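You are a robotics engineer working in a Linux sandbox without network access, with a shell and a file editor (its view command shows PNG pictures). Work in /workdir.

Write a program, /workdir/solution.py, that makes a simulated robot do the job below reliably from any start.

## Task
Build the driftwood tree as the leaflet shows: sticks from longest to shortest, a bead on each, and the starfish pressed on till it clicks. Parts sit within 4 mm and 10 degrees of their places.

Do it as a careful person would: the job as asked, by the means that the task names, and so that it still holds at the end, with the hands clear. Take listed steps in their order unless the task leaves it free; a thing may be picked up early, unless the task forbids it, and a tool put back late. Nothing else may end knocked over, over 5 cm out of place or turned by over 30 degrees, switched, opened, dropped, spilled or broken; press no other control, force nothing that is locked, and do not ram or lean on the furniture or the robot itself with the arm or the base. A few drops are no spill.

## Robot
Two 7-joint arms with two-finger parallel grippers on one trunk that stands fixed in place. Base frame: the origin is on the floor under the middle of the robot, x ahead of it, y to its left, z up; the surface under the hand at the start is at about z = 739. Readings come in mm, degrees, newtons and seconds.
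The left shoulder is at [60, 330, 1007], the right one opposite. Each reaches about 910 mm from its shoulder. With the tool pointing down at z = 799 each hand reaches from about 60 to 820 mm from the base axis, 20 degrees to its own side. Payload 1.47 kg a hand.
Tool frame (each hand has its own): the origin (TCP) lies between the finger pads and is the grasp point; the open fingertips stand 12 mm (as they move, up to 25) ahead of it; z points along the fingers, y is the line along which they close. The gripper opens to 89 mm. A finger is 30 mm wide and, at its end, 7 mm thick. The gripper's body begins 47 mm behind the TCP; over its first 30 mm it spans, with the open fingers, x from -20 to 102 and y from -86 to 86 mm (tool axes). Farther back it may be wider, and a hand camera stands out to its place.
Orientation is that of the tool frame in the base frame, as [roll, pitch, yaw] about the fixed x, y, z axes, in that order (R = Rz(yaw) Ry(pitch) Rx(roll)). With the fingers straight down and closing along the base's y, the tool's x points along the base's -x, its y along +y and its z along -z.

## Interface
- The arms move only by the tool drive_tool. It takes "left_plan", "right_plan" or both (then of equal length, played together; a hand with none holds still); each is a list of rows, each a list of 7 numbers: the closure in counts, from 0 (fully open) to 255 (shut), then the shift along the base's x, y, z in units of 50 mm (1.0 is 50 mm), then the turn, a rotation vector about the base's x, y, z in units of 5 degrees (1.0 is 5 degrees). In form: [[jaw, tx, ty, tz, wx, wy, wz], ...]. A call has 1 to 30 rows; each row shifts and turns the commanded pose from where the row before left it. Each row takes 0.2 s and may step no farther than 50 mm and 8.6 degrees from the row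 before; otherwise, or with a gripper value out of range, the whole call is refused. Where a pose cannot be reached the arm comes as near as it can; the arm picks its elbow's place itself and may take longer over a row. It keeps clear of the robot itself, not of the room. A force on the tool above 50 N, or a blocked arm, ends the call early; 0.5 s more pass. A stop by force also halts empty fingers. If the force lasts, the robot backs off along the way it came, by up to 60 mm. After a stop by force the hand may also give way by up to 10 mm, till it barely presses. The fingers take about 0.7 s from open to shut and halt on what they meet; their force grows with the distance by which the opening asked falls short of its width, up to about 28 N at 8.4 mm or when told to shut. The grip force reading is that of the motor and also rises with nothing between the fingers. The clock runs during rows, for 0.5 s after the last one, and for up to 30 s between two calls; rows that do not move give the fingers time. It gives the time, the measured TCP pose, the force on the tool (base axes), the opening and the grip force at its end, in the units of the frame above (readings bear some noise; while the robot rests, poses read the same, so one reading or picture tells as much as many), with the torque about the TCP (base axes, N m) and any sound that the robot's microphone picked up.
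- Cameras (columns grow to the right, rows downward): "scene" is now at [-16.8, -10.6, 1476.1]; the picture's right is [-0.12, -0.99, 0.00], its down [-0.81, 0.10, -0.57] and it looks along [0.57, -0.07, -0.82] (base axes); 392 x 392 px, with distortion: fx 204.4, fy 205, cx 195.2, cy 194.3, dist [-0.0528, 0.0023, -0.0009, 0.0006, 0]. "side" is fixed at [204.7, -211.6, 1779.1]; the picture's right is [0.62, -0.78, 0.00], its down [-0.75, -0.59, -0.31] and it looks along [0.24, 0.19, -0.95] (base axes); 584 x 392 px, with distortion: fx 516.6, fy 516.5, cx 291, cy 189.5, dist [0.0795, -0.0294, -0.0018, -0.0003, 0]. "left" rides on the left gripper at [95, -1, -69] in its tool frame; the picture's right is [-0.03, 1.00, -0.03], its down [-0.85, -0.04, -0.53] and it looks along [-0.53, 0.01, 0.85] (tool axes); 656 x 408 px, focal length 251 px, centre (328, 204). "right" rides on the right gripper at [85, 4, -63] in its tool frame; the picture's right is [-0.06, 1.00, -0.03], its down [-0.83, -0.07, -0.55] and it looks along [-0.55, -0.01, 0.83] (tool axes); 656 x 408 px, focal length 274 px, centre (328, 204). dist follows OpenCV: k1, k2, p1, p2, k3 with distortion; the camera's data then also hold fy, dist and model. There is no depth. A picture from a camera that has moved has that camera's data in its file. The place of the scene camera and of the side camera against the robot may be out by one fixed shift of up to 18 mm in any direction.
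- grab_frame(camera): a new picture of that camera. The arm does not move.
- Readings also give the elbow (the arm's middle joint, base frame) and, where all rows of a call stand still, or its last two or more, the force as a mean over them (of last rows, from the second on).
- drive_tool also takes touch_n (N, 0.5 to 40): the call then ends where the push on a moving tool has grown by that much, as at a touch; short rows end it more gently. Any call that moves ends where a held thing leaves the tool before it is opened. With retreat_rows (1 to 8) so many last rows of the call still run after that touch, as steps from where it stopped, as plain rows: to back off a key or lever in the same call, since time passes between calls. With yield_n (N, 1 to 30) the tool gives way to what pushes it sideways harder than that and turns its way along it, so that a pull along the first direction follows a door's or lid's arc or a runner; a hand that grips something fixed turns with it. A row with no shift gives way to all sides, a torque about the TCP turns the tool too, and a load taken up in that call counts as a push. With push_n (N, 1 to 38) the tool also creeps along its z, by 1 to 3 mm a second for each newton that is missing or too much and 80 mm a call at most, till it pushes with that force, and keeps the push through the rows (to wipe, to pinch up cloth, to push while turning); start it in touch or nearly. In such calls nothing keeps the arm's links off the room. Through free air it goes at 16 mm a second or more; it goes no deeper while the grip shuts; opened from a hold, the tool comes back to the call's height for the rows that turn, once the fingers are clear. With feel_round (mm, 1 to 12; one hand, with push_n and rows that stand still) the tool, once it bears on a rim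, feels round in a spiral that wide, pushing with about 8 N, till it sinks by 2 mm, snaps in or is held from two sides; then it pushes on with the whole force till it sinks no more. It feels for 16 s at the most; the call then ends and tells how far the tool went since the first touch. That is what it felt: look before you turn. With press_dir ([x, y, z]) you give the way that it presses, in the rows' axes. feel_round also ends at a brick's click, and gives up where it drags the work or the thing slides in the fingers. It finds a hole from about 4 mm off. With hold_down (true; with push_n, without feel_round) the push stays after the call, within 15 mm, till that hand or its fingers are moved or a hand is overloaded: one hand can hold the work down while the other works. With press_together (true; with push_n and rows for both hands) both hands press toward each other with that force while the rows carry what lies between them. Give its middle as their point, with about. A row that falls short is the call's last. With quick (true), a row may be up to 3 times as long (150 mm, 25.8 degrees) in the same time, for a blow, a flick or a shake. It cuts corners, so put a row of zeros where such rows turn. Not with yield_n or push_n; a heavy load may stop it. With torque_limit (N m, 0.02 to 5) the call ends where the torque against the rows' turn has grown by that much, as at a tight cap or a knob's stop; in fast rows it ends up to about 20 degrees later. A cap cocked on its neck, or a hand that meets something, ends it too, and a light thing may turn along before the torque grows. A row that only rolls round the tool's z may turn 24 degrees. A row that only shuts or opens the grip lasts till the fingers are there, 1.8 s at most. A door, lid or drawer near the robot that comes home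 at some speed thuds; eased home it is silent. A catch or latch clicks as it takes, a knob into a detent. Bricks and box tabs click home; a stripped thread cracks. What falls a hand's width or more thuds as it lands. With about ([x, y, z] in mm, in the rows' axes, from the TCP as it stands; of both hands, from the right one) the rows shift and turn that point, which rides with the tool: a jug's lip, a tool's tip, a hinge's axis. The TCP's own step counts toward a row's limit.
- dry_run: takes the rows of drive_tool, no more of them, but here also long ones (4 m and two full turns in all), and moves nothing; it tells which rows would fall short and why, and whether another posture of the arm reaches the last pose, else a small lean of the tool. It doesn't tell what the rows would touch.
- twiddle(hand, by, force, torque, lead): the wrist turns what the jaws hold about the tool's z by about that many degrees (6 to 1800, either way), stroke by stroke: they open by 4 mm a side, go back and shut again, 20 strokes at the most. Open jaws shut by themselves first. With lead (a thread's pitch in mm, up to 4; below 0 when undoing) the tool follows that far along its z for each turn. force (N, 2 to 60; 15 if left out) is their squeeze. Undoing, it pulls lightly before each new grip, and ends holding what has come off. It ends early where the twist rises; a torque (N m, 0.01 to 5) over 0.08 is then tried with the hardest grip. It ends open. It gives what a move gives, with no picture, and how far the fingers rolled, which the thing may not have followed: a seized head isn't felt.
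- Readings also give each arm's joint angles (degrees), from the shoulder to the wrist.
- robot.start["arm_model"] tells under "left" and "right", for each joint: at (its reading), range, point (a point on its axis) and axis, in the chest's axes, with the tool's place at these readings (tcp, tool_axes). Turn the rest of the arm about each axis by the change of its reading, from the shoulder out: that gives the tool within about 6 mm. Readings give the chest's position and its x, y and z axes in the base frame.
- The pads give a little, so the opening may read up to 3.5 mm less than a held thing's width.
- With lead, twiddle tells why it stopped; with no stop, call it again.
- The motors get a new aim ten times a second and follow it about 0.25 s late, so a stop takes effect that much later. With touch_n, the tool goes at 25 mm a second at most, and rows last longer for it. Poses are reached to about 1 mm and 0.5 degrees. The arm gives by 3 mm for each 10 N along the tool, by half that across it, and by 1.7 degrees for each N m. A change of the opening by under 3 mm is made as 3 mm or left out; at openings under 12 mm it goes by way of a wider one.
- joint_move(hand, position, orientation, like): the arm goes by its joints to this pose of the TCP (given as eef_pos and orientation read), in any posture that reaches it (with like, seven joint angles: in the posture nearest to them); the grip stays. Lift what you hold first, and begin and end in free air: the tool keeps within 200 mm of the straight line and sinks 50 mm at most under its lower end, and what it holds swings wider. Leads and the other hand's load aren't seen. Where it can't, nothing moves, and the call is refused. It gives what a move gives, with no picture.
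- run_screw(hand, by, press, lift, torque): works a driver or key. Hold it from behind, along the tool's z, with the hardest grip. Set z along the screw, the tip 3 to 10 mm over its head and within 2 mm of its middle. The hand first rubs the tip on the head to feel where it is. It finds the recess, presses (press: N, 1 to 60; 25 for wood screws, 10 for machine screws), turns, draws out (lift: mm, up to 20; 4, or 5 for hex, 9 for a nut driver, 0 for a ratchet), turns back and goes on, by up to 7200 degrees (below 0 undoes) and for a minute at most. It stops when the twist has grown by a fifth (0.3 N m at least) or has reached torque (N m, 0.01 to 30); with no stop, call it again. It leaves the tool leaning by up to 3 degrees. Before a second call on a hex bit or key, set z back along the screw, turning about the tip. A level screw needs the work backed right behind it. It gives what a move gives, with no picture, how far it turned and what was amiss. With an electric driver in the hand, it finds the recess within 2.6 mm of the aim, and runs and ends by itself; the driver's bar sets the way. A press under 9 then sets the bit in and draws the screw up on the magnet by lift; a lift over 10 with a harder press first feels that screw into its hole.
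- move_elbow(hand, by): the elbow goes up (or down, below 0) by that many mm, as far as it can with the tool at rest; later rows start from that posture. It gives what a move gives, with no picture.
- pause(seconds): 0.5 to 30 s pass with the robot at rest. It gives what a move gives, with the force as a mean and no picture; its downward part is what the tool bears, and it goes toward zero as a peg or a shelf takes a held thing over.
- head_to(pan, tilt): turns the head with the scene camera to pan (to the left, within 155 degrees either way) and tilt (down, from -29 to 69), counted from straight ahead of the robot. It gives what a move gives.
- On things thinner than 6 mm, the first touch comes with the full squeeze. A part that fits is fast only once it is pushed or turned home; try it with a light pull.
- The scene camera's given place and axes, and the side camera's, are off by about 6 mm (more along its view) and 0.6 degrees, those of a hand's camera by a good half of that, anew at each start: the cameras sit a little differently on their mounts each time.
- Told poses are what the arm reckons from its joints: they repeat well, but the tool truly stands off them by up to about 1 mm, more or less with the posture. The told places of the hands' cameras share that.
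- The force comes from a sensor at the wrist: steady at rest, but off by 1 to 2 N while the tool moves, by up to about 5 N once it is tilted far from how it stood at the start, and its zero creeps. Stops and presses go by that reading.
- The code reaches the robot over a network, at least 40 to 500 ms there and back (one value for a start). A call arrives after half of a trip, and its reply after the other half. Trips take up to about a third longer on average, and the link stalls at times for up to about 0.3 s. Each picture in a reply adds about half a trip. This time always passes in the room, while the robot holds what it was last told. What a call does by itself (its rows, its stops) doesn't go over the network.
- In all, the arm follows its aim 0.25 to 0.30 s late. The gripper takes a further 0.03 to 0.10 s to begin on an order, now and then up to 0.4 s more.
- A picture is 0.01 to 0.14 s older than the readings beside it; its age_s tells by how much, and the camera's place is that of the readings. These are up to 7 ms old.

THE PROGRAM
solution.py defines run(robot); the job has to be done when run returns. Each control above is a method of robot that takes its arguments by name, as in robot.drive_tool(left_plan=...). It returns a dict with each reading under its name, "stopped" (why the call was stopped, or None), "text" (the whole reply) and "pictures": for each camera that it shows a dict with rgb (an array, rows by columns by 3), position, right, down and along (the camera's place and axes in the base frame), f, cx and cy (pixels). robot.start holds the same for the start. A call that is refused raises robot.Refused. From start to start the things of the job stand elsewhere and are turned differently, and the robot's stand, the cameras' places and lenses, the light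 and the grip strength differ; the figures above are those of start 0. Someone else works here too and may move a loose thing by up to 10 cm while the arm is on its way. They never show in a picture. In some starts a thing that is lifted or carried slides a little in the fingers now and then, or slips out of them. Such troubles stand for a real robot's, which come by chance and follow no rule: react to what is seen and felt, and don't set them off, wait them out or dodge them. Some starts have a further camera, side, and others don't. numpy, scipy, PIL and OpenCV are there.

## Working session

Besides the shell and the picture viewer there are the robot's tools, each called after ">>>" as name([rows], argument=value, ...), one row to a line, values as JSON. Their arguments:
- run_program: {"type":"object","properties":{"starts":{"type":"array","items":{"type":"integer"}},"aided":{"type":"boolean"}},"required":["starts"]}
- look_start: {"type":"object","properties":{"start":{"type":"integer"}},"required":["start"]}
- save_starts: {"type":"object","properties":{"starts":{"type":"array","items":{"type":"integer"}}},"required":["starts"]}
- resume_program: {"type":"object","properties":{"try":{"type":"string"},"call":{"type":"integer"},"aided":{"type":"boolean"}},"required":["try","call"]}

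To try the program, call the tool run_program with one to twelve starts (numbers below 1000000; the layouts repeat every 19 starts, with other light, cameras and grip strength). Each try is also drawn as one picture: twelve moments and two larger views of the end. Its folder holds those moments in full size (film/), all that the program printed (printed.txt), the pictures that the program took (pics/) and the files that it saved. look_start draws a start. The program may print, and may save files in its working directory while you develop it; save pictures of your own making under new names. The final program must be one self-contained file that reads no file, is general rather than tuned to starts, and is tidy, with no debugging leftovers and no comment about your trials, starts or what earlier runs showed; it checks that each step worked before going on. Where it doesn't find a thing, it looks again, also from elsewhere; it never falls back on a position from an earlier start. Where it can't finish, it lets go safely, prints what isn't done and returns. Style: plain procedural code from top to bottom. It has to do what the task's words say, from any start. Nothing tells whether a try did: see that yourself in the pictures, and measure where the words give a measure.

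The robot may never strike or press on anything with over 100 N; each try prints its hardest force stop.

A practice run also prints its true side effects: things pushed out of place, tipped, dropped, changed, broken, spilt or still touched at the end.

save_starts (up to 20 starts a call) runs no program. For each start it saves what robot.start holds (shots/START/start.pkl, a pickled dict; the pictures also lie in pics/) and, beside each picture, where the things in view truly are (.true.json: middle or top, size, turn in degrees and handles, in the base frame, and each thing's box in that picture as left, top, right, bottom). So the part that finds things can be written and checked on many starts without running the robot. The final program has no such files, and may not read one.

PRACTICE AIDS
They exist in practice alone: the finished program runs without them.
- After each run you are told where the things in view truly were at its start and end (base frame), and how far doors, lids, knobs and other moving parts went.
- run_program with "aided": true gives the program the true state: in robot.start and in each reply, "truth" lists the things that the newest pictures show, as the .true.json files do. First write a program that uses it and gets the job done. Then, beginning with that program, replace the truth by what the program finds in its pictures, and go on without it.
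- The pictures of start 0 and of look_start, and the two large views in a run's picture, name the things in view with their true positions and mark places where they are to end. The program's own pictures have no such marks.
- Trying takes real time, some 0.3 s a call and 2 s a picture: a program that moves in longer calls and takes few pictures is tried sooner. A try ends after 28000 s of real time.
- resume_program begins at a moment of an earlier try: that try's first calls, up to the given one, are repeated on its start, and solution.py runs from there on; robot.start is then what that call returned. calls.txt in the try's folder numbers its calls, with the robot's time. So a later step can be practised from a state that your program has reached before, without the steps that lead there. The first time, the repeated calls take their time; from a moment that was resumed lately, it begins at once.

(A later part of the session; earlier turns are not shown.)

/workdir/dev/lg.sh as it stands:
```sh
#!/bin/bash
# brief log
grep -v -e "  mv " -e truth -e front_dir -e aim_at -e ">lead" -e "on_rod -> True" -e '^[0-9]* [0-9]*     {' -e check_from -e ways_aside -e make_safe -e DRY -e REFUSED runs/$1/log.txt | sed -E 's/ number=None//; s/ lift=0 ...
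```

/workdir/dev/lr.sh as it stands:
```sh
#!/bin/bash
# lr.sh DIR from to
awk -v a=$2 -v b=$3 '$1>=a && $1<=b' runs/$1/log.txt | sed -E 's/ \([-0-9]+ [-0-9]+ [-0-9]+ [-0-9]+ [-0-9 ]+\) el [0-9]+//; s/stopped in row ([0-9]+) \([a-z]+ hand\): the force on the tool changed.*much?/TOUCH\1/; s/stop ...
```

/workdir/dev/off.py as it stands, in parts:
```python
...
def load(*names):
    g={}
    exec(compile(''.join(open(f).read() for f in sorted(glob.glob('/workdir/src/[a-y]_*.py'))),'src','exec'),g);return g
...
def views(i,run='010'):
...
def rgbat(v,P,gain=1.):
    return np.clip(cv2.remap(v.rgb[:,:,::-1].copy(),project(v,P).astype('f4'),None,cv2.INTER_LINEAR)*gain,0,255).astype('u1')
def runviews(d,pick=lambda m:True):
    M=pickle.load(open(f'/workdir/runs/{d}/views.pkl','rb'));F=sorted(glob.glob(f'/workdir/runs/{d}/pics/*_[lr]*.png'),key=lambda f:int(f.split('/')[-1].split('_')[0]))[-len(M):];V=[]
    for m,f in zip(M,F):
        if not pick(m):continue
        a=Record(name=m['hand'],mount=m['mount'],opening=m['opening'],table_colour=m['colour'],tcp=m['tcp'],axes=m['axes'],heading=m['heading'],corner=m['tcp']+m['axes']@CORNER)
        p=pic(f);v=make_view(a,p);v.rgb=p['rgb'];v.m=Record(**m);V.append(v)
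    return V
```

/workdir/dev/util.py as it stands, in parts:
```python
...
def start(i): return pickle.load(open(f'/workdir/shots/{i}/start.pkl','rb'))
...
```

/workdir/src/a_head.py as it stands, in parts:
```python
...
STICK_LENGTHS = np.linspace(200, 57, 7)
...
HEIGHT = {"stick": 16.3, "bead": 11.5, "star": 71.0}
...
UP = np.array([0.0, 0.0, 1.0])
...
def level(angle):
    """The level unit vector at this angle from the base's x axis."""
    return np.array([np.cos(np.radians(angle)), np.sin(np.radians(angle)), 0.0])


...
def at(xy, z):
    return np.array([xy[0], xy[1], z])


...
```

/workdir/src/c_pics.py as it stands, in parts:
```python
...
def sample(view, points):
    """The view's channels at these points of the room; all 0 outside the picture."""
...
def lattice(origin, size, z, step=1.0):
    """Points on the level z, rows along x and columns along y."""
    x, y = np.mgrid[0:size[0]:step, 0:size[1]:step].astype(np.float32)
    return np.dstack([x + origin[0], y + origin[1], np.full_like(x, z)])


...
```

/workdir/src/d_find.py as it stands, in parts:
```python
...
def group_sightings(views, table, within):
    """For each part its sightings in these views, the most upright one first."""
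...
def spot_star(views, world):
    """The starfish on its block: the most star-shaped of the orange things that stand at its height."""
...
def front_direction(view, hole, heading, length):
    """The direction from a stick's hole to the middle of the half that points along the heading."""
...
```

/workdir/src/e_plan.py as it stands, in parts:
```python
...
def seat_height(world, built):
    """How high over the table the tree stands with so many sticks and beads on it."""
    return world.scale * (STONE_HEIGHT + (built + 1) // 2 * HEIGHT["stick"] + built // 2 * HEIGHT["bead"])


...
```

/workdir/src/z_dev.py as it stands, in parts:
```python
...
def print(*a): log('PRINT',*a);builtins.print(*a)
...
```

```bash
cd /workdir && cat dev/aimviews.py; cat dev/inhand.py; dev/lr.sh 017_start2 143 186 230
```

```text
import sys;sys.path.insert(0,'/workdir/dev')
from off import *
rows=[]
for d in sys.argv[1:]:
    V=runviews(d,lambda m:m['by']=='aim_at_rod' and m['held']!='star')
    for vs in zip(V[::2],V[1::2]):
        m=vs[0].m;tip,c=spot_rod_tip(vs,at(m.stone,m.table+247*m.scale),8,m.scale);h,c2=spot_hole_in_hand(vs,m.held,m.scale);r=[]
        for v in vs:
            im=rgbat(v,lattice(tip[:2]-9,(18,18),tip[2],.125),1.2);cv2.circle(im,(72,72),int(24*m.scale),(0,0,255));cv2.putText(im,'%d %.2f'%(m.n,c),(2,12),0,.4,(0,255,255));r.append(im)
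        for v in vs:
            P=lattice((-12,-12),(24,24),HEIGHT[m.held]*m.scale-GRIP_HEIGHT,1/6)[:144,:144]
            im=rgbat(v,v.corner+P@np.array([level(v.heading),level(v.heading+90),UP]),1.8);cv2.circle(im,(int(72+h[1]*6),int(72+h[0]*6)),int(6*HOLE_RADIUS*m.scale),(0,0,255));cv2.putText(im,'%.2f'%c2,(2,12),0,.4,(0,255,255));r.append(im)
        rows.append(np.hstack(r))
while len(rows)%3:rows.append(rows[0]*0)
cv2.imwrite('/workdir/view/a.png',np.vstack([np.hstack(rows[k:k+3]) for k in range(0,len(rows),3)]))
import sys;sys.path.insert(0,'/workdir/dev')
from off import *
for d in sys.argv[1:]:
    M=[m for m in pickle.load(open(f'runs/{d}/views.pkl','rb')) if m['by']=='aim_at_rod'][1::2];o=[]
    for m in M:
        c=m['tcp']+m['axes']@CORNER;t=min(m['truth'],key=lambda t:np.linalg.norm(t['centre']-c));e=t['centre']-c
        o.append('%d%s a%.1f l%.1f z%.1f T%d'%(m['n'],m['held'][0],e@level(m['heading']),e@level(m['heading']+90),e[2]-HEIGHT[m['held']]*m['scale']/2,t['tilt']))
    print(d,' | '.join(o))
143 275 >add_to_tree {arm=right part={xy=[663.0 -138.7] yaw=-86.59 kind=stick colour=wood number=2} grip={cost=3.63 pose=[663.0 -138.7 742.3 93.4 56.8] short=0.0 opening=38.43 lift=0.0} end={cost=0.27 pose=[540.4 76.9 837.5 72.1 5
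144 278 mv r [664.1 -138.9 822.3] 93 F (0.1 0.4 0.3) w 45.2 
145 278 truth ((stone tre (541.0 76.0 865.0) -90.0 0) (driftwood (666.0 -139.0 749.0) -88.0 0))
145 278 front_direction -> 92.81 
145 278 check_from_above -> 92.81 
146 279 mv r [665.0 -139.7 807.7] 93 F (0.2 0.4 0.2) w 39.1 
147 282 mv r [665.0 -140.2 751.4] 93 F (0.1 0.3 0.1) w 39.1 
148 286 mv r [664.8 -140.1 739.6] 93 F (0.3 0.2 0.9) w 39.1 TOUCH12 
149 287 mv r [664.6 -140.2 740.7] 93 F (0.1 0.0 0.1) w 39.1 
150 288 mv r [664.6 -140.1 740.7] 93 F (0.1 0.3 0.1) w 23.6 
151 288 truth ((stone tre (541.0 76.0 865.0) -90.0 0) (driftwood (664.0 -139.0 749.0) -87.0 0))
151 288 front_direction -> 94.94 
152 290 mv r [664.9 -140.2 766.2] 93 F (0.3 0.5 -0.1) w 23.6 
153 292 mv r [664.6 -140.4 1024.5] 93 F (0.2 0.4 -0.2) w 23.6 
154 295 mv r [497.2 66.8 1021.1] 69 F (0.1 0.2 -0.3) w 23.6 
155 295 truth ((stone tre (541.0 76.0 865.0) -90.0 0) (driftwood (497.0 67.0 1028.0) -110.0 0))
156 297 mv r [566.2 41.8 1020.1] 70 F (0.0 0.8 0.3) w 23.6 
157 297 truth ((stone tre (541.0 76.0 865.0) -90.0 0) (driftwood (567.0 41.0 1027.0) -110.0 0))
157 297 spot_rod_tip -> ([537.9 74.4 999.0] 0.56) 
157 297 spot_hole_in_hand -> ([0.8 0.0] 0.7) 
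157 297 aim_at_rod -> [537.6 73.6 1000.2] 
158 299 mv r [538.5 71.2 1014.1] 69 F (0.1 0.2 -0.2) w 23.6 
159 300 mv r [537.2 73.5 1007.3] 70 F (0.2 0.4 0.0) w 23.6 
160 304 mv r [537.3 74.4 991.4] 69 F (-0.1 0.2 0.2) w 23.6 
160 304 start_on_rod -> True 
160 304 >lead_down right 837.55 0.0
161 305 mv r [537.6 74.5 991.4] 70 F (-0.3 0.3 0.7) w 23.6 TOUCH1 
162 306 mv r [536.4 74.5 991.3] 69 F (-0.1 0.4 0.3) w 23.6 
163 308 mv r [536.6 74.1 992.1] 69 F (0.1 0.2 -0.2) w 23.6 
164 309 mv r [537.2 74.6 991.4] 70 F (-0.2 0.3 0.4) w 23.6 TOUCH1 
165 310 mv r [537.2 74.5 991.4] 70 F (0.2 0.1 -0.1) w 23.6 
166 311 mv r [536.9 74.7 992.4] 70 F (0.0 0.1 -0.1) w 23.6 
167 313 mv r [537.8 74.4 991.2] 69 F (-0.3 0.3 0.0) w 23.6 TOUCH1 
168 314 mv r [536.2 74.3 991.2] 69 F (0.3 0.4 0.2) w 23.6 
169 315 mv r [536.5 74.5 992.3] 69 F (0.4 0.0 -0.2) w 23.6 
170 316 mv r [537.1 74.5 991.3] 69 F (-0.1 0.2 0.8) w 23.6 TOUCH1 
171 318 mv r [537.0 74.6 991.3] 69 F (0.2 0.2 0.3) w 23.6 
172 318 mv r [536.9 74.7 992.1] 69 F (0.3 0.2 -0.2) w 23.6 
173 320 mv r [537.2 75.1 991.3] 70 F (0.1 0.2 0.7) w 23.6 TOUCH1 
174 321 mv r [537.4 74.7 991.3] 70 F (0.3 0.1 0.3) w 23.6 
175 322 mv r [537.2 74.8 992.0] 70 F (0.5 0.2 0.1) w 23.6 
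176 323 mv r [537.5 74.7 991.1] 70 F (-0.3 0.2 0.8) w 23.6 TOUCH1 
177 325 mv r [537.5 74.6 991.1] 70 F (0.3 0.3 0.5) w 23.6 
178 326 mv r [537.3 74.8 992.0] 70 F (0.1 0.1 -0.1) w 23.6 
178 326 PRINT Setback: the part sticks on the rod.
178 326 >make_safe 
179 327 mv r [537.4 74.8 992.2] 70 F (0.1 0.2 0.2) w 31.5 {'heard': 'thud'}
180 328 mv r [537.2 74.2 1012.1] 70 F (0.4 0.3 -0.1) w 31.5 
181 330 mv r [537.8 74.7 1064.2] 70 F (0.2 0.0 0.1) w 31.5 
181 330 >look_again 1
182 333 mv r [630.1 -162.9 1064.7] 30 F (0.3 0.0 0.3) w 31.5 
183 334 mv r [629.9 -162.4 1063.8] 30 F (0.4 0.2 0.3) w 88.9 
184 334 truth ((stone tre (541.0 76.0 865.0) -90.0 0))
185 338 mv r [314.1 93.2 1063.7] 90 F (0.3 0.4 0.1) w 88.9 
186 338 >add_to_tree {arm=right part={xy=[314.0 93.2] yaw=-66.21 kind=bead colour=white number=None} grip={cost=0.46 pose=[314.0 93.2 742.3 90.0 56.8] short=0.0 opening=37.38 lift=0.0} end={cost=0.01 pose=[537.9 74.4 854.1 45.0 56
```

```bash
cd /workdir && python dev/aimviews.py 017_start2 017_start11 && python dev/inhand.py 017_start2 017_start11 017_start0 017_start1 017_start18 017_start12
```

```text
017_start2 41s a-0.6 l0.5 z-0.3 T0 | 64b a0.1 l-0.6 z0.2 T0 | 108s a0.2 l0.2 z-1.2 T0 | 132b a-0.2 l-1.8 z-0.5 T0 | 157s a-0.5 l-1.1 z-1.4 T0 | 199b a0.4 l0.6 z-0.6 T0 | 243s a1.0 l0.1 z-0.8 T0 | 286b a0.2 l-1.1 z-0.4 T0 | 331s a2.4 l0.6 z-1.8 T0 | 374b a-0.4 l-1.2 z-0.5 T0 | 418s a-0.5 l0.4 z0.1 T0 | 461b a-1.3 l0.3 z0.3 T0
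017_start11 81s a1.3 l0.3 z-0.5 T0 | 106b a-0.5 l-0.2 z-0.5 T0 | 131s a0.9 l-0.3 z-0.4 T1 | 155b a0.6 l0.1 z-0.6 T0 | 200s a0.2 l0.6 z-0.3 T0 | 227b a0.1 l-2.1 z-0.7 T0 | 282s a0.6 l-0.2 z-0.3 T1 | 308b a-0.3 l-0.4 z-0.7 T0 | 350s a-1.5 l-0.5 z-0.8 T0 | 373b a-1.0 l3.3 z-1.8 T0 | 398s a-0.2 l0.8 z-0.9 T0 | 421b a0.2 l-1.6 z-0.8 T0 | 447s a-0.3 l0.5 z-1.1 T0 | 474b a-0.8 l-0.5 z-1.1 T0 | 535s a-6.1 l0.6 z-22.5 T0 | 560s a-4.9 l-3.5 z-19.0 T10
017_start0 62s a0.7 l0.6 z-0.9 T0 | 87b a0.4 l-0.4 z-1.4 T1 | 113s a-0.2 l0.2 z-1.3 T1 | 144b a0.1 l-0.7 z-0.8 T0 | 187s a-0.6 l0.0 z-1.6 T0 | 212b a-0.2 l-0.1 z-0.8 T0 | 237s a0.6 l0.1 z-1.3 T0 | 261b a0.7 l0.3 z-1.4 T0 | 287s a0.7 l0.9 z-0.8 T0 | 311b a-0.6 l0.2 z-1.5 T0 | 336s a-0.4 l0.3 z-0.8 T0 | 369b a-0.5 l-0.4 z0.2 T0 | 623s a0.2 l0.2 z-0.5 T0 | 648b a-0.4 l-1.1 z-0.5 T0 | 672s a-0.8 l0.8 z-6.1 T1
017_start1 61s a-0.2 l-1.2 z-0.4 T0 | 84b a-1.0 l0.0 z-1.3 T0 | 108s a-2.4 l0.6 z-1.5 T0 | 132b a-0.1 l-1.1 z-2.1 T0 | 166s a0.6 l0.1 z-1.5 T2 | 191b a-1.5 l-1.3 z-0.9 T0 | 236s a-0.3 l-0.3 z-1.3 T0 | 259b a-1.5 l-0.4 z-0.4 T0 | 284s a-1.4 l1.0 z1.1 T0 | 309b a-1.4 l-1.6 z-1.0 T0 | 335s a-1.4 l-0.5 z-1.0 T0 | 364b a-0.8 l-1.9 z-1.1 T0 | 390s a0.7 l-0.9 z-1.0 T0 | 415b a-1.8 l-1.9 z-1.0 T0 | 438s a1.8 l-0.1 z-10.9 T0
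017_start18 61s a0.1 l-0.2 z-0.8 T0 | 86b a-0.4 l0.2 z-1.0 T0 | 111s a-0.3 l0.0 z-0.7 T0 | 135b a-0.1 l0.2 z-0.6 T0 | 159s a0.2 l0.5 z-1.0 T0 | 187b a-0.2 l0.7 z0.2 T0 | 212s a-0.2 l-0.2 z-0.6 T0 | 236b a-0.5 l0.2 z-1.6 T1 | 261s a0.2 l-0.1 z-0.8 T0 | 284b a-0.2 l0.7 z-0.4 T0 | 309s a-1.0 l-0.0 z-0.9 T1 | 333b a0.0 l-0.7 z-0.3 T0
017_start12 60s a0.4 l-0.2 z-0.4 T0 | 84b a-0.8 l0.3 z-0.2 T0 | 109s a-0.0 l-0.1 z-3.5 T4 | 134b a-1.5 l0.1 z-1.2 T0
```

View /workdir/view/a.png

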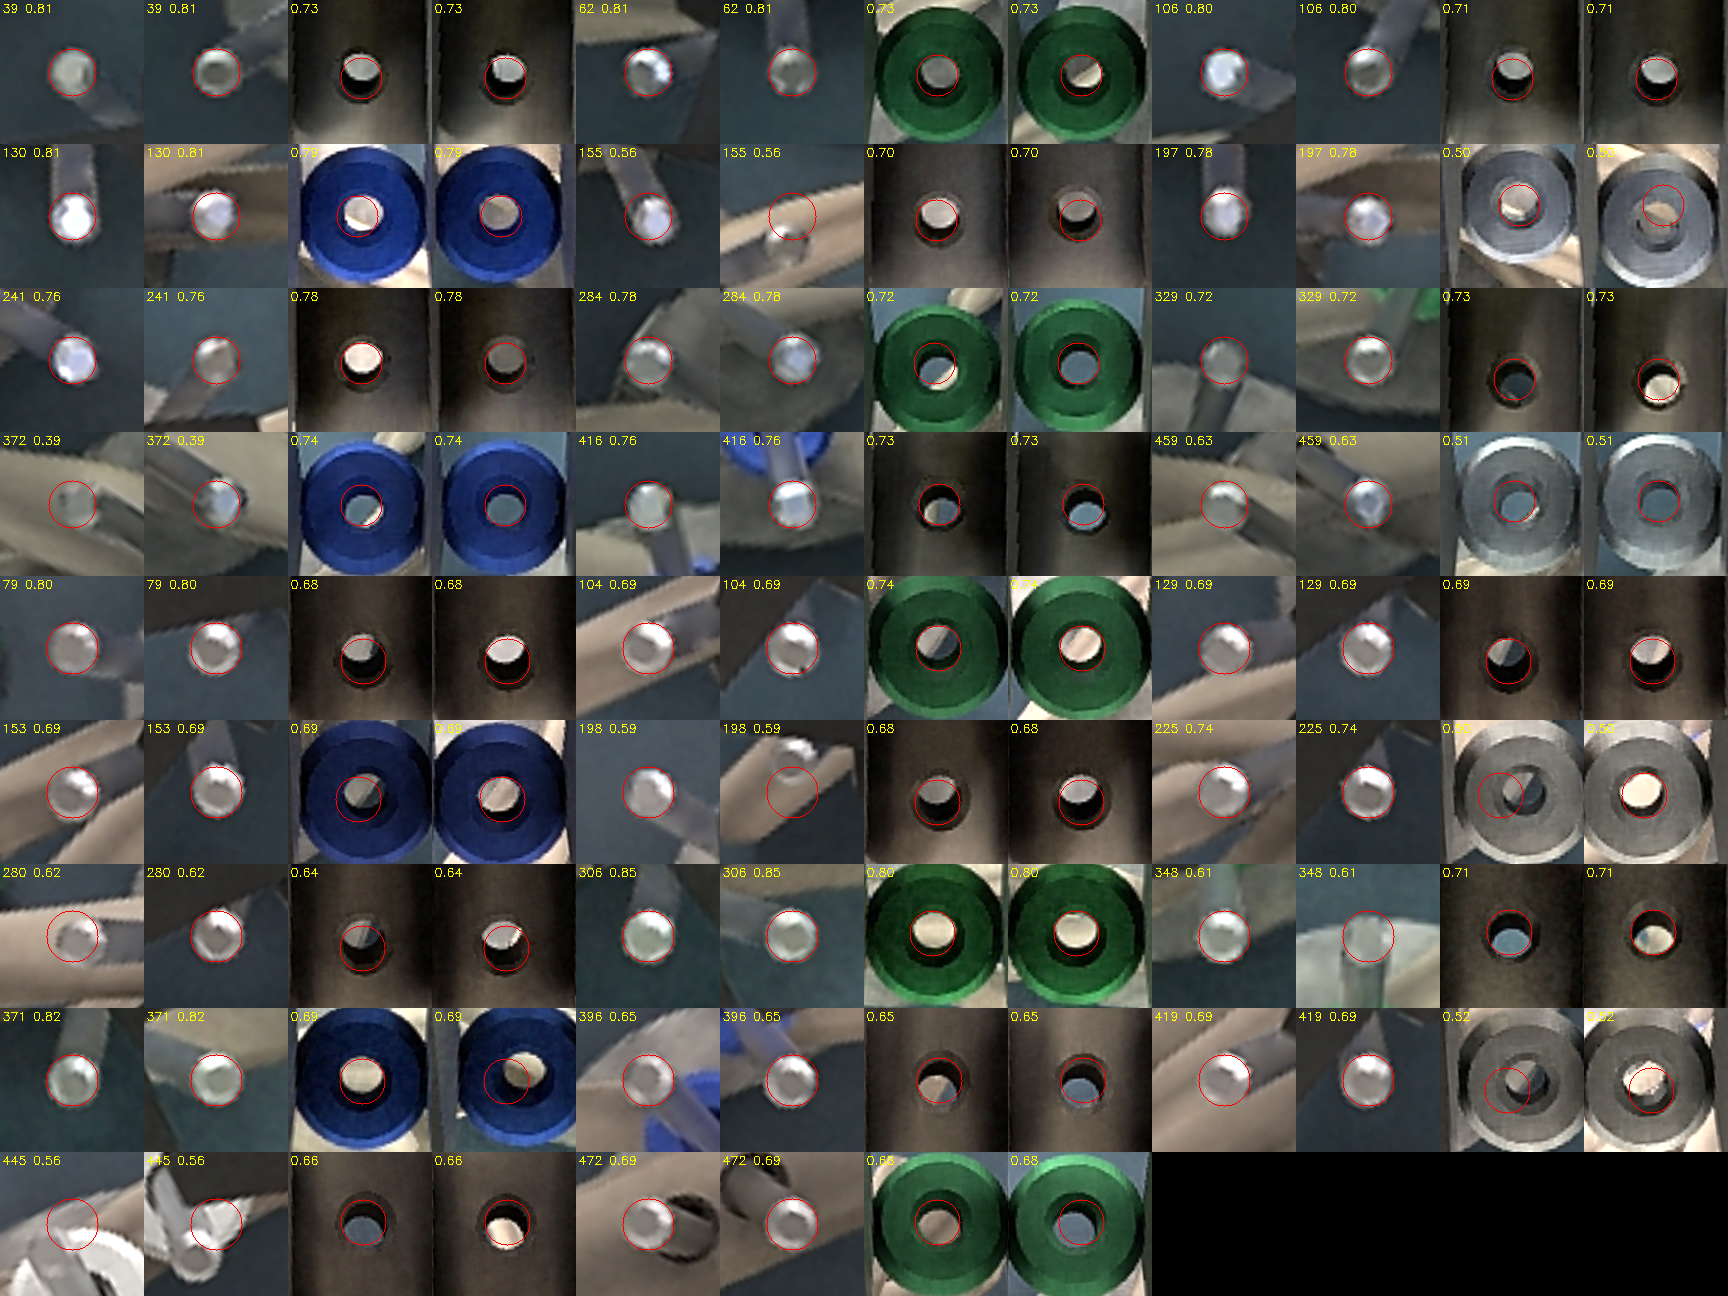

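```bash
cd /workdir && dev/lr.sh 017_start11 447 503 250 | grep -v -e "mv . \[[0-9. -]*10[6-9][0-9]" | cut -c1-250 | awk '!/REFUSED/ || c++<3'; python - <<'E'
import pickle,numpy as np
M=pickle.load(open('/workdir/runs/017_start11/views.pkl','rb'))
for m in M:
    if m['n']>440 and m['n']<600:
        print(m['n'],m['by'],[(t['centre'],t['yaw']) for t in m['truth'] if 'stick' in t['name'] and t['size'][0]<70])
E
```

```text
447 772 truth ((stone tre (620.0 84.0 879.0) -68.0 0) (driftwood (577.0 92.0 1053.0) -67.0 0))
447 772 spot_rod_tip -> ([616.7 86.4 1012.7] 0.56) 
447 772 spot_hole_in_hand -> ([-0.2 0.6] 0.66) 
447 772 aim_at_rod -> [616.2 86.0 1013.9] 
448 774 mv l [616.5 86.3 1028.1] -66 F (-0.2 -0.5 0.1) w 26.4 
449 775 mv l [615.4 86.3 1022.6] -66 F (-0.2 -0.3 0.1) w 26.4 
450 776 mv l [616.5 86.3 1021.9] -66 F (-0.3 -0.4 0.2) w 26.4 
451 779 mv l [616.6 86.1 1015.4] -67 F (-0.3 -0.1 0.9) w 26.4 TOUCH11 
452 781 mv l [616.0 85.0 1021.4] -66 F (-0.2 -0.5 0.1) w 26.4 
453 782 mv l [617.2 84.7 1021.4] -66 F (-0.3 -0.5 0.0) w 26.4 
454 784 mv l [617.9 83.7 1005.1] -66 F (2.6 -1.3 0.4) w 26.4 
454 784 start_on_rod -> True 
454 784 >lead_down left 972.35 0.0
455 786 mv l [618.9 84.1 976.5] -66 F (2.8 -1.8 1.6) w 26.4 
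456 789 mv l [618.8 84.0 967.4] -66 F (2.7 -1.2 0.3) w 26.4 TOUCH9 
457 790 mv l [617.2 84.7 967.1] -66 F (-0.1 -0.5 0.0) w 43.1 
458 791 mv l [617.2 84.9 986.9] -66 F (-0.2 -0.4 -0.1) w 43.1 
461 795 >add_to_tree {arm=left part={xy=[399.8 -4.2] yaw=67.23 kind=bead colour=green number=None} grip={cost=0.2 pose=[399.8 -4.2 746.2 -45.0 40.0] short=0.0 opening=39.18 lift=0.0} end={cost=0.01 pose=[616.7 86.4 990.3 -30.0 40.0] short=0.0 opening
462 797 mv l [399.7 -4.6 826.1] -45 F (0.0 -0.6 0.1) w 43.1 
463 797 truth ((stone tre (620.0 84.0 879.0) -68.0 0) (sea glass (400.0 -5.0 750.0) 102.0 0))
463 797 check_from_above -> None 
464 799 mv l [400.0 -6.3 811.6] -45 F (0.1 -0.6 0.1) w 38.8 
465 802 mv l [399.6 -5.8 756.2] -45 F (-0.1 -0.4 0.2) w 38.8 
466 804 mv l [400.1 -6.3 743.4] -45 F (0.1 -0.3 0.2) w 39.1 TOUCH11 
467 805 mv l [400.3 -6.2 744.8] -45 F (0.1 -0.4 0.0) w 39.1 
468 807 mv l [400.4 -6.2 744.9] -45 F (0.2 -0.3 0.2) w 23.9 
469 808 mv l [400.0 -6.0 769.7] -45 F (0.1 -0.6 -0.2) w 23.9 
470 810 mv l [399.8 -5.5 1046.3] -45 F (0.1 -0.6 -0.2) w 23.9 
471 812 mv l [614.9 130.9 1045.5] -30 F (-0.2 -1.0 0.5) w 23.9 
472 812 truth ((stone tre (620.0 84.0 879.0) -68.0 0) (sea glass (614.0 132.0 1050.0) 117.0 0))
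473 814 mv l [575.9 67.0 1045.8] -30 F (0.3 -0.1 -0.3) w 23.9 
474 814 truth ((stone tre (620.0 84.0 879.0) -68.0 0) (sea glass (575.0 67.0 1051.0) 117.0 0))
474 814 spot_rod_tip -> ([620.7 84.4 1013.2] 0.69) 
474 814 spot_hole_in_hand -> ([-0.2 0.2] 0.68) 
474 814 aim_at_rod -> [620.7 84.1 1014.4] 
475 815 mv l [620.3 83.7 1028.9] -30 F (0.0 -0.6 0.1) w 23.9 
476 816 mv l [620.6 84.4 1022.2] -30 F (0.1 -0.6 0.0) w 23.9 
477 819 mv l [620.9 83.5 1005.2] -30 F (0.2 -0.4 0.2) w 23.9 
477 819 start_on_rod -> True 
477 819 >lead_down left 990.34 0.0
478 820 mv l [620.9 84.0 992.3] -30 F (0.2 -0.6 0.0) w 23.9 
479 822 mv l [621.3 83.9 985.7] -30 F (-0.2 -0.3 0.7) w 23.9 TOUCH8 
480 824 mv l [621.3 83.9 985.6] -30 F (0.2 -0.3 0.2) w 39.1 
481 825 mv l [621.2 83.9 1005.8] -30 F (0.0 -0.4 -0.1) w 39.1 
482 826 PRINT Setback: no hand can get at the next star.
482 826 >make_safe 
482 826 >look_again 1
485 830 truth ((stone tre (620.0 84.0 879.0) -68.0 0))
487 832 truth ((stone tre (620.0 84.0 879.0) -68.0 0))
489 834 truth ((stone tre (620.0 84.0 879.0) -68.0 0))
491 836 truth ((stone tre (620.0 84.0 879.0) -68.0 0))
495 843 truth ((stone tre (620.0 84.0 879.0) -68.0 0))
497 845 truth ((stone tre (620.0 84.0 879.0) -68.0 0))
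499 847 truth ((stone tre (620.0 84.0 879.0) -68.0 0))
501 849 truth ((stone tre (620.0 84.0 879.0) -68.0 0))
503 856 >lay_aside {arm=right part={kind=star colour=orange xy=[594.0 -189.6] yaw=63.95 match=0.83 number=0} grip={cost=0.46 pose=[592.9 -191.8 765.8 64.0 30.0] short=2.5 opening=32.56 lift=0.0} end={cost=0.19 pose=[517.5 -60.0 765.8 0.0 30.0] short=
441 pick_up [([529.0, -76.0, 753.0], 7.0)]
445 aim_at_rod [([647.0, 122.0, 1055.0], -66.0)]
447 aim_at_rod [([577.0, 92.0, 1053.0], -67.0)]
463 check_from_above [([619.0, 85.0, 976.0], -67.0)]
472 aim_at_rod [([619.0, 85.0, 976.0], -67.0)]
474 aim_at_rod [([619.0, 85.0, 976.0], -67.0)]
485 look_wide [([619.0, 85.0, 976.0], -67.0)]
487 look_wide [([619.0, 85.0, 976.0], -67.0)]
489 look_wide [([619.0, 85.0, 976.0], -67.0)]
491 look_wide [([619.0, 85.0, 976.0], -67.0)]
495 look_wide [([619.0, 85.0, 976.0], -67.0)]
497 look_wide [([619.0, 85.0, 976.0], -67.0)]
499 look_wide [([619.0, 85.0, 976.0], -67.0)]
501 look_wide [([619.0, 85.0, 976.0], -67.0)]
505 check_from_above [([619.0, 85.0, 976.0], -67.0)]
520 look_wide [([619.0, 85.0, 976.0], -67.0)]
525 check_from_above [([619.0, 85.0, 976.0], -67.0)]
533 aim_at_rod [([619.0, 85.0, 976.0], -67.0)]
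535 aim_at_rod [([619.0, 85.0, 976.0], -67.0)]
558 aim_at_rod [([620.0, 84.0, 976.0], -78.0)]
560 aim_at_rod [([620.0, 84.0, 976.0], -78.0)]
591 look_wide [([620.0, 85.0, 976.0], -78.0)]
595 check_from_above [([620.0, 85.0, 976.0], -78.0)]
```

```bash
cd /workdir && dev/lg.sh 017_start12 220 | sed -n '1p;10,16p'; grep -n -e DRY -e REFUSED runs/017_start12/log.txt | cut -c1-260 | sed -n '1,8p'; grep -c -e DRY -e REFUSED runs/017_*/log.txt
```

```text
24 45 SURVEY 733 1.05 {[522 -56] yaw=63} {[717 -61] yaw=-6.84} (green blue white green blue white green) (([-1.0 0.3 -0.3 -0.1 0.1 0.2] [91 -1.5 -64] 57) ([0.4 1.8 -1.6 0.2 0.3 0.2] [91 -0.9 -68] 55))
134 280 rod_tip -> ([524 -56 989] 0.73) ([-0.2 -0.2] 0.81)
144 307 >lay_aside {left {[665 89] yaw=65 stick wood number=2} {c3.47 [662 83 734 65 15] sh6.0 o41} {c0.74 [618 85 734 -75 15] sh6.0 o41} c12}
167 352 >lay_aside {left {[620 80] yaw=-74 stick wood number=2} {c0.56 [619 83 734 -74 30] sh2.5 o41} {c0.28 [619 83 734 -60 30] sh2.5 o41} c8.79}
190 392 >lay_aside {left {[618 80] yaw=-59 stick wood number=2} {c0.27 [617 82 734 -60 30] sh2.5 o41} {c0.27 [617 82 734 -60 30] sh2.5 o41} c8.5}
213 433 >lay_aside {left {[618 78] yaw=-59 stick wood number=2} {c0.66 [618 78 734 -59 45] o41} {c0.29 [618 78 734 -60 45] o41} c8.9}
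236 473 >lay_aside {left {[618 79] yaw=-59 stick wood number=2} {c0.66 [618 79 734 -59 45] o41} {c0.3 [618 79 734 -60 45] o41} c8.9}
260 514 >lay_aside {left {[617 80] yaw=-58 stick wood number=2} {c0.65 [617 80 734 -58 45] o41} {c0.3 [617 80 734 -60 45] o41} c8.9}
211:163 348   DRY {'left hand would fall short': 'row 7, 8, 9 (row 7: the arm is stretched; short by 19.0 mm and 11.0 degrees; another posture of the arm reaches the last pose)'}
213:165 349   DRY {'left hand would fall short': 'row 7, 8, 9 (row 7: the arm is stretched; short by 19.0 mm and 11.0 degrees; another posture of the arm reaches the last pose)'}
236:186 388   DRY {'left hand would fall short': 'row 6, 7, 8 (row 6: joint 6 at its end (1 is at the shoulder); short by 21.0 mm and 11.0 degrees; another posture of the arm reaches the last pose)'}
238:188 390   DRY {'left hand would fall short': 'row 6, 7, 8 (row 6: joint 6 at its end (1 is at the shoulder); short by 20.0 mm and 11.0 degrees; another posture of the arm reaches the last pose)'}
261:209 428   DRY {'left hand would fall short': 'row 6, 7, 8 (row 6: the arm is stretched; short by 22.0 mm and 12.0 degrees; another posture of the arm reaches the last pose)'}
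263:211 430   DRY {'left hand would fall short': 'row 6, 7, 8 (row 6: joint 6 at its end (1 is at the shoulder); short by 20.0 mm and 11.0 degrees; another posture of the arm reaches the last pose)'}
286:232 468   DRY {'left hand would fall short': 'row 6, 7, 8 (row 6: the arm is stretched; short by 20.0 mm and 11.0 degrees; another posture of the arm reaches the last pose)'}
288:234 471   DRY {'left hand would fall short': 'row 6, 7, 8 (row 6: joint 6 at its end (1 is at the shoulder); short by 19.0 mm and 11.0 degrees; another posture of the arm reaches the last pose)'}
runs/017_start0/log.txt:0
runs/017_start1/log.txt:0
runs/017_start11/log.txt:0
runs/017_start12/log.txt:22
runs/017_start18/log.txt:0
runs/017_start2/log.txt:0
```

```bash
cd /workdir && awk '$1>=183 && $1<=191' runs/017_start12/log.txt | cut -c1-200; python - <<'E'
import pickle,numpy as np
d=pickle.load(open('/workdir/shots/0/start.pkl','rb'))
for h in('left','right'):
    print(h);[print(' ',k,v) for k,v in d['arm_model'][h].items()]
E
for d in runs/017_start*; do echo $d $(grep -o "mv [lr] .* el" $d/log.txt | sed -E 's/.*\(([-0-9 ]+)\) el/\1/' | awk '{n++; if($6<-5)k++} END{print k,n}'); done
```

```text
183 383     mv l [582.2, 101.1, 1060.1] -30 F (0.2 0.5 -1.1) w 88.8 (31 -5 -8 115 5 38 -10) el 1303  
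184 383    truth ((stone tre (524.0 -56.0 862.0) -115.0 0))
185 388     mv l [619.6, 80.5, 1060.4] -60 F (0.3 1.0 -1.3) w 88.8 (30 0 -16 115 69 40 -92) el 1300  
186 388   DRY {'left hand would fall short': 'row 6, 7, 8 (row 6: joint 6 at its end (1 is at the shoulder); short by 21.0 mm and 11.0 degrees; another posture of the arm reaches the last pose)'}
187 390     mv l [619.2, 80.1, 1060.3] -60 F (0.3 0.8 -1.1) w 88.8 (30 0 -16 115 68 40 -92) el 1300  
188 390   DRY {'left hand would fall short': 'row 6, 7, 8 (row 6: joint 6 at its end (1 is at the shoulder); short by 20.0 mm and 11.0 degrees; another posture of the arm reaches the last pose)'}
189 392     mv l [617.8, 83.4, 1059.8] -60 F (-0.1 0.7 -0.7) w 88.8 (0 8 18 96 20 54 -50) el 1289  
190 392 >lay_aside  {arm=left part={xy=[618.8, 80.7] yaw=-59.97 kind=stick colour=wood number=2} grip={cost=0.27 pose=[617.6, 82.9, 734.4, -60.0, 30.0] short=2.5 opening=41.15 lift=0.0} end={cost=0.27
191 395     mv l [618.0, 82.0, 815.1] -60 F (0.0 0.5 -0.5) w 45.2 (0 25 22 115 30 19 -67) el 1249  
left
  at [48.41, -13.86, -9.36, 115.53, -2.28, 78.16, -140.25]
  range [[-175.0, 175.0], [-116.0, 118.0], [-175.0, 175.0], [-3.0, 181.0], [-175.0, 175.0], [-95.0, 178.0], [-175.0, 175.0]]
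  point [[60.0, 330.0, 0.0], [60.0, 330.0, 0.0], [13.4, 382.5, 284.5], [53.2, 350.6, 296.9], [324.9, 128.2, 302.4], [324.9, 128.2, 302.4], [383.3, 79.6, 205.4]]
  axis [[0.0, 0.0, -1.0], [0.7479, 0.6638, 0.0], [0.1591, -0.1792, -0.9709], [0.6332, 0.773, -0.039], [-0.7521, 0.6263, 0.2051], [0.64, 0.7684, 0.0], [-0.0001, 0.0001, 1.0]]
  slides [False, False, False, False, False, False, False]
  tcp [383.4, 79.6, 55.6]
  tool_axes [[-1.0, 0.0006, -0.0001], [0.0006, 1.0, -0.0001], [0.0001, -0.0001, -1.0]]
right
  at [72.05, -54.29, -45.73, 123.68, -35.99, 98.53, -144.97]
  range [[-175.0, 175.0], [-116.0, 118.0], [-175.0, 175.0], [-3.0, 181.0], [-175.0, 175.0], [-95.0, 178.0], [-175.0, 175.0]]
  point [[60.0, -330.0, 0.0], [60.0, -330.0, 0.0], [-13.3, -556.3, 171.0], [29.0, -547.6, 200.8], [325.0, -395.9, 313.5], [325.0, -395.9, 313.5], [387.3, -352.3, 216.5]]
  axis [[0.0, 0.0, 1.0], [-0.9513, 0.3083, 0.0], [-0.2503, -0.7724, 0.5837], [-0.5352, 0.6128, 0.5814], [0.8102, 0.5672, 0.148], [-0.5736, 0.8192, 0.0002], [-0.0003, 0.0, -1.0]]
  slides [False, False, False, False, False, False, False]
  tcp [387.2, -352.3, 66.7]
  tool_axes [[-1.0, 0.0005, 0.0003], [0.0005, 1.0, 0.0], [-0.0003, 0.0, -1.0]]
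runs/017_start0 115 541
runs/017_start1 106 376
runs/017_start11 82 545
runs/017_start12 19 331
runs/017_start18 85 431
runs/017_start2 48 354
```

```bash
cd /workdir && cat dev/why.py dev/plan_sim.py dev/maps.py; grep -n "star" runs/017_start11/log.txt | head -3 | cut -c1-200; dev/lg.sh 017_start11 150 | grep -e aside -e SURVEY -e Setb | head; python - <<'E'
import sys;sys.path.insert(0,'/workdir/dev')
from off import *
w=pickle.load(open('/workdir/runs/017_start11/world.pkl','rb'))
for v in runviews('017_start11',lambda m:m['by']=='look_wide' and 24<m['n']<482):
    s=spot_star([v],w);print(v.m.n,s and (s.xy.round(1),round(s.yaw),round(s.match,2)),[(t['centre'],t['yaw']) for t in v.m.truth if 'star' in t['name']])
E
```

```text
import sys;sys.path.insert(0,'/workdir/dev')
from off import *
def why(i,xy,built,hand,heading,lean,short=0,tier=1,alone=True):
    w=pickle.load(open(f'worlds/{i}.pkl','rb'));part=min(w.loose,key=lambda p:apart(p.xy,xy));arm=w.arms[hand]
    if part.kind!='bead': heading+=wrap(part.yaw-heading,180)
    maps=obstacles(w,built,w.loose if alone else [part]);slack,margins,_=CLEARANCES[tier]
    pose=pose_for(arm,at(part.xy,w.table+1.2)-short*level(heading),heading,lean);axes=attitude(*pose[3:])
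    T=list(hand_points(round(WIDTH[part.kind]*w.scale+slack)));gs=[pose[:3]+(p-CORNER)@axes.T for p in T]+[arm_points(arm,pose)];T.append(gs[2])
    out=[]
    for P,t,m,gap in zip(gs,T,margins,(2,4,6)):
        b=ndimage.map_coordinates(maps[m],((P[:,:2]-AREA_ORIGIN)/CELL).T,order=0);l=np.where(b>0,w.table+b+gap-P[:,2],-99);k=l.argmax()
        if l[k]>0:out.append((round(l[k]),t[k].astype(int).tolist(),P[k,:2].astype(int).tolist(),int(b[k])))
    print(i,hand,round(heading),lean,'strain %.1f'%strain(arm,pose),out)
if __name__=='__main__':
  for lean in (15,30,45):
    for h in (-75,-60): why(18,(608,69),0,'left',h,lean,PAD_MIDDLE[lean],alone=False)
  for lean in (15,30,45): why(5,(626,77),0,'left',-70,lean,20,alone=False)
  for lean in (15,30,45): why(12,(794,213),10,'left',0,lean,20)
import sys;sys.path.insert(0,'/workdir/dev')
from off import *
import time
def sim(w):
    out=[]
    G['approach']=lambda w,ways:min(ways,key=lambda a:a.cost,default=None)
    try:
        for _ in range(30):
            if w.built==15:break
            t=time.time();way=choose_way(w);part=way.part;t=time.time()-t
            if way.laid:
                out.append('[@%d ASIDE %s%s %s->%s lean %d sh %d g%.0f %.0f %.0fs]'%(w.built,part.kind[0],part.number if part.kind=='stick' else '',part.xy.astype(int),way.laid.xy.astype(int),way.grip.pose[4],way.grip.short,way.grip.cost,way.cost,t))
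                part.xy,part.yaw=way.laid.xy,way.laid.yaw
            else:
                if way.cost>4.5 or way.end.lift or w.built==14: out.append('%s%d%s:%.0f+%.0f%s'%(part.kind[:4],w.built,way.arm.name[0],way.grip.cost,way.end.cost,' LIFT%d'%way.end.lift if way.end.lift else ''))
                w.loose=[p for p in w.loose if p is not part];w.built+=1
            for a in w.arms.values():a.parked=a is not way.arm
    except Trouble as e: out.append('FAIL@%d '%w.built+str(e))
    return out
if __name__=='__main__':
    for f in sys.argv[1:]:
        t=time.time();print(f,*sim(pickle.load(open(f'worlds/{f}.pkl' if f.isdigit() else f,'rb'))),round(time.time()-t),'s',flush=True)
import sys;sys.path.insert(0,'/workdir/dev')
from off import *
ims=[]
for i in range(19):
    w=pickle.load(open(f'worlds/{i}.pkl','rb'));h=obstacles(w,0)[2]
    im=np.dstack([np.uint8(w.table_top)*90,np.uint8(np.sqrt(h/280)*255),np.uint8(np.sqrt(w.room/280)*255)])[::-1,::-1]
    im=cv2.resize(im,None,fx=.62,fy=.62,interpolation=cv2.INTER_AREA);cv2.putText(im,str(i),(2,14),0,.5,(255,255,255));im[0]=im[:,0]=255;ims.append(im)
ims.append(ims[0]*0)
cv2.imwrite('view/a.png',np.vstack([np.hstack(ims[k:k+5]) for k in range(0,20,5)]))
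40:24 40     {kind=star colour=orange xy=[594.0, -189.0] yaw=63.41 match=0.84 number=0}
111:85 154   start_on_rod -> True 
141:109 202   start_on_rod -> True 
24 40 SURVEY 745 1.1 {[620 83] yaw=-68} {[749 57] yaw=-4.57} (green blue white green blue white green) (([0.0 4.6 -3.9 0.2 -0.0 -0.2] [95 4.9 -66] 57)
26 47 >lay_aside {right {[705 11] yaw=-2.67 bead green} {c2.42 [703 9.4 746 45 30] sh2.5 o37} {c0.01 [597 -41 746 30 30] sh2.5 o39} c7.83}
47 83 >lay_aside {left {[719 305] yaw=86 stick wood number=0} {c4.12 [718 290 746 86 0.0] sh15 o42} {c0.63 [380 215 746 -90 0.0] sh15 o42} c14}
166 307 >lay_aside {left {[611 302] yaw=-79 stick wood number=2} {c1.08 [610 304 746 -79 30] sh2.5 o42} {c0.28 [598 261 746 -45 30] sh2.5 o42} c9.4}
248 446 >lay_aside {right {[654 -163] yaw=-74 stick wood number=3} {c5.24 [667 -210 746 105 15] sh48 o40} {c0.33 [433 -107 746 -15 15] sh48 o42} c11}
327 583 PRINT Setback: the fingers are empty.
482 826 PRINT Setback: no hand can get at the next star.
503 856 >lay_aside {right {star orange [594 -189] yaw=63 match=0.83 number=0} {c0.46 [592 -191 765 64 30] sh2.5 o32} {c0.19 [517 -60 765 0.0 30] sh2.5
581 963 PRINT Setback: the hole does not go over the rod.
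595 986 PRINT Setback: the star is no longer where it was.
44 (array([ 594.8, -187.9]), 63, np.float64(0.85)) [([594.0, -189.0, 798.0], 64.0)]
64 None [([594.0, -189.0, 798.0], 64.0)]
184 None [([594.0, -189.0, 798.0], 64.0)]
265 (array([ 593.9, -188.6]), 64, np.float64(0.86)) [([594.0, -189.0, 798.0], 64.0)]
333 (array([788.6, 512.8]), -64, np.float64(0.62)) [([594.0, -189.0, 798.0], 64.0)]
```

```bash
cd /workdir && python - <<'E'
import sys;sys.path.insert(0,'/workdir/dev')
from off import *
print([round([p.match for p in pickle.load(open(f'worlds/{i}.pkl','rb')).loose if p.kind=='star'][0],2).item() for i in range(19)])
ims=[]
for d in ('017_start0','017_start18','017_start11','017_start1'):
    V=runviews(d,lambda m:m['by']=='pick_up' and m['built'] in(10,12))
    for v in (V[0],V[1],V[-1]):
        L=STICK_LENGTHS[v.m.built//2]*v.m.scale
        P=lattice((-40,-40),(90,80),7,.33);im=rgbat(v,v.corner+P@np.array([level(v.heading),level(v.heading+90),UP]),1.6)
        for s in (.25,.45):cv2.line(im,(0,int((40+s*L)*3)),(20,int((40+s*L)*3)),(0,0,255))
        f=front_direction(v,v.corner+7*UP,v.heading,L);im=im[::-1,::-1].copy()
        cv2.putText(im,'%d %s'%(v.m.n,f and round(f-v.heading,1)),(2,12),0,.45,(0,255,255));ims.append(im)
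cv2.imwrite('view/a.png',np.vstack([np.hstack(ims[k:k+6]) for k in (0,6)]))
E
for d in 0 1 2 11 12 18; do grep -A8 "check_from_above -> [-0-9]" runs/017_start$d/log.txt | grep -e check_from -e front_dir | awk '/check_from/{a=$5;next} a!=""{if($5!="None")printf "%.1f ",$5-a; else printf "N ";a=""}'; echo; done; grep -h JUDGE runs/01[67]*/log.txt
```

```text
[0.81, 0.79, 0.8, 0.73, 0.8, 0.71, 0.8, 0.74, 0.77, 0.82, 0.79, 0.83, 0.82, 0.83, 0.79, 0.78, 0.79, 0.77, 0.7]
2.5 -2.0 1.4 -2.6 3.7 -3.9 N N N N N N N 3.4 
2.0 -1.5 1.8 -2.1 2.9 -2.2 2.6 
2.5 -1.1 2.1 1.1 4.3 -3.1 
2.5 -1.9 2.3 -0.3 4.3 -3.6 2.2 
0.8 -2.9 
1.9 -1.6 2.8 -2.6 3.5 -3.5 N N N N N N N 
420 453 JUDGE 0 top ()
568 907 JUDGE 4 d199/-1 s d176/+2 s top -167.0
216 334 JUDGE 0 top ()
597 966 JUDGE 15 d197/-1 s d174/+0 s d150/-2 s d126/+0 s d103/-6 s d79/+3 s d56/-4 s s60/-2 top 24.0
697 1334 JUDGE 15 d200/-3 s d176/+0 s d152/-2 s d129/+1 s d105/-5 s d81/+4 s d57/-5 s s61/+0 top 20.0
461 860 JUDGE 14 d198/-2 s d174/+1 d151/-43 s d127/+32 s d103/-34 s d80/+31 s d56/-14 s s60/+0 top 21.0
701 1143 JUDGE 13 d199/-2 s d174/+2 s d151/-1 s d127/+1 s d104/-6 d80/+30 s d57/-23 s top -24.0
420 794 JUDGE 4 d200/-2 s d176/+2 s top -167.0
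570 887 JUDGE 12 d197/-2 s d173/+2 s d150/-2 s d126/+3 s d102/-4 s d79/+3 s top -53.0
470 830 JUDGE 11 d199/-2 s d175/+0 s s d127/+31 s d104/-34 s d80/+32 s top -66.0
```

View /workdir/view/a.png

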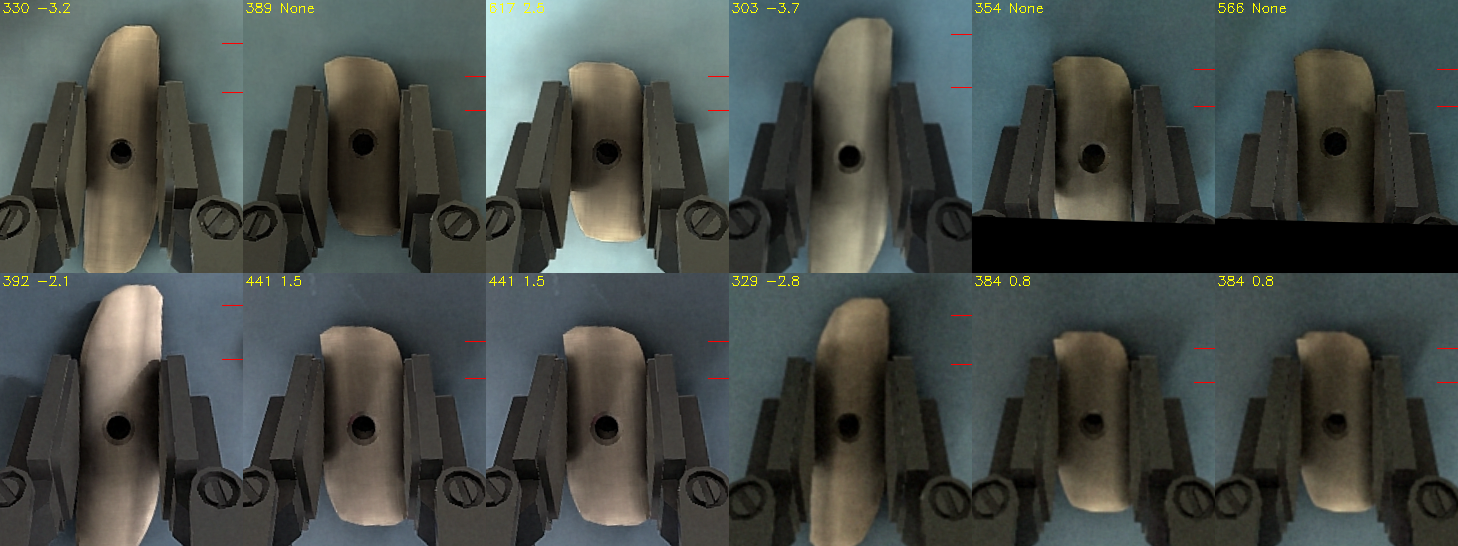

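```bash
cd /workdir && python - <<'E'
import sys;sys.path.insert(0,'/workdir/dev')
from off import *
for d in ('017_start0','017_start18','017_start11','017_start1','016_start5'):
    w=pickle.load(open(f'runs/{d}/world.pkl','rb'));o=[]
    S=runviews(d,lambda m:m['n']<22);ref={}
    for g in group_sightings(S,w.table,10):
        p=g[0];ring=at(p.hole,w.table+HEIGHT[p.kind]*w.scale)+7*np.array([level(a) for a in range(0,360,30)])
        ref.setdefault(p.colour,[]).append(np.median(sample(p.view,ring)[:,0]))
    print(d,{k:np.round([min(v),max(v)],2).tolist() for k,v in ref.items() if k in('wood','white')})
    V=runviews(d,lambda m:m['by']=='aim_at_rod')
    for v in V[::2]:
        b=v.m.built;name='stone' if b==0 else 'wood' if b%2 else w.colours[b//2-1]
        s=sample(v,at(v.m.stone,w.table+seat_height(w,b))+7.5*np.array([level(a) for a in range(0,360,15)]))
        o.append('%s %.2f'%(name[:2],np.median(s[:,0]))+('' if name!='green' else '/%.2f'%np.median(s[:,1]))+('' if s[:,3].mean()>.5 else '?'))
    print('  ',' '.join(o))
E
```

```text
017_start0 {'wood': [0.3499999940395355, 0.38999998569488525], 'white': [0.05999999865889549, 0.17000000178813934]}
   st 0.32? wo 0.29? gr 0.31/-0.02? wo 0.28? bl 0.30? wo 0.34? wh 0.28? wo 0.32? gr 0.19/0.38? wo 0.34? bl -0.65? wo 0.38? wh 0.28? wo 0.52? gr 0.15/0.56
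017_start18 {'white': [0.05999999865889549, 0.05999999865889549]}
   st 0.46? wo 0.39? gr 0.45/-0.05? wo 0.22? bl 0.41? wo 0.37? wh 0.37? wo 0.36? gr 0.28/0.38? wo 0.50? bl -0.46? wo 0.51?
017_start11 {}
   st 0.34? wo 0.33? gr 0.34/-0.02? wo 0.31? bl 0.31? wo 0.32? wh 0.31? wo 0.42? gr 0.16/0.40? wo 0.38? bl -0.57? wo 0.33? wh 0.28? wo 0.44? gr 0.02/0.46 gr 0.01/0.47
017_start1 {'white': [0.09000000357627869, 0.10999999940395355]}
   st 0.41? wo 0.35? gr 0.35/-0.00? wo 0.37? wh 0.40? wo 0.35? bl 0.39? wo 0.47? gr 0.05/0.50? wo 0.50? wh 0.29 wo 0.51 bl -0.67 wo 0.51 gr 0.03/0.52
016_start5 {}
   st 0.61? wo 0.14? gr 0.60/0.02? wo 0.40? wh 0.61? wo 0.00? bl 0.50? wo 0.41? gr 0.33/0.17? wo 0.54? wh 0.37? wo 0.57? bl -0.59? wo 0.55? gr -0.03/0.77
```

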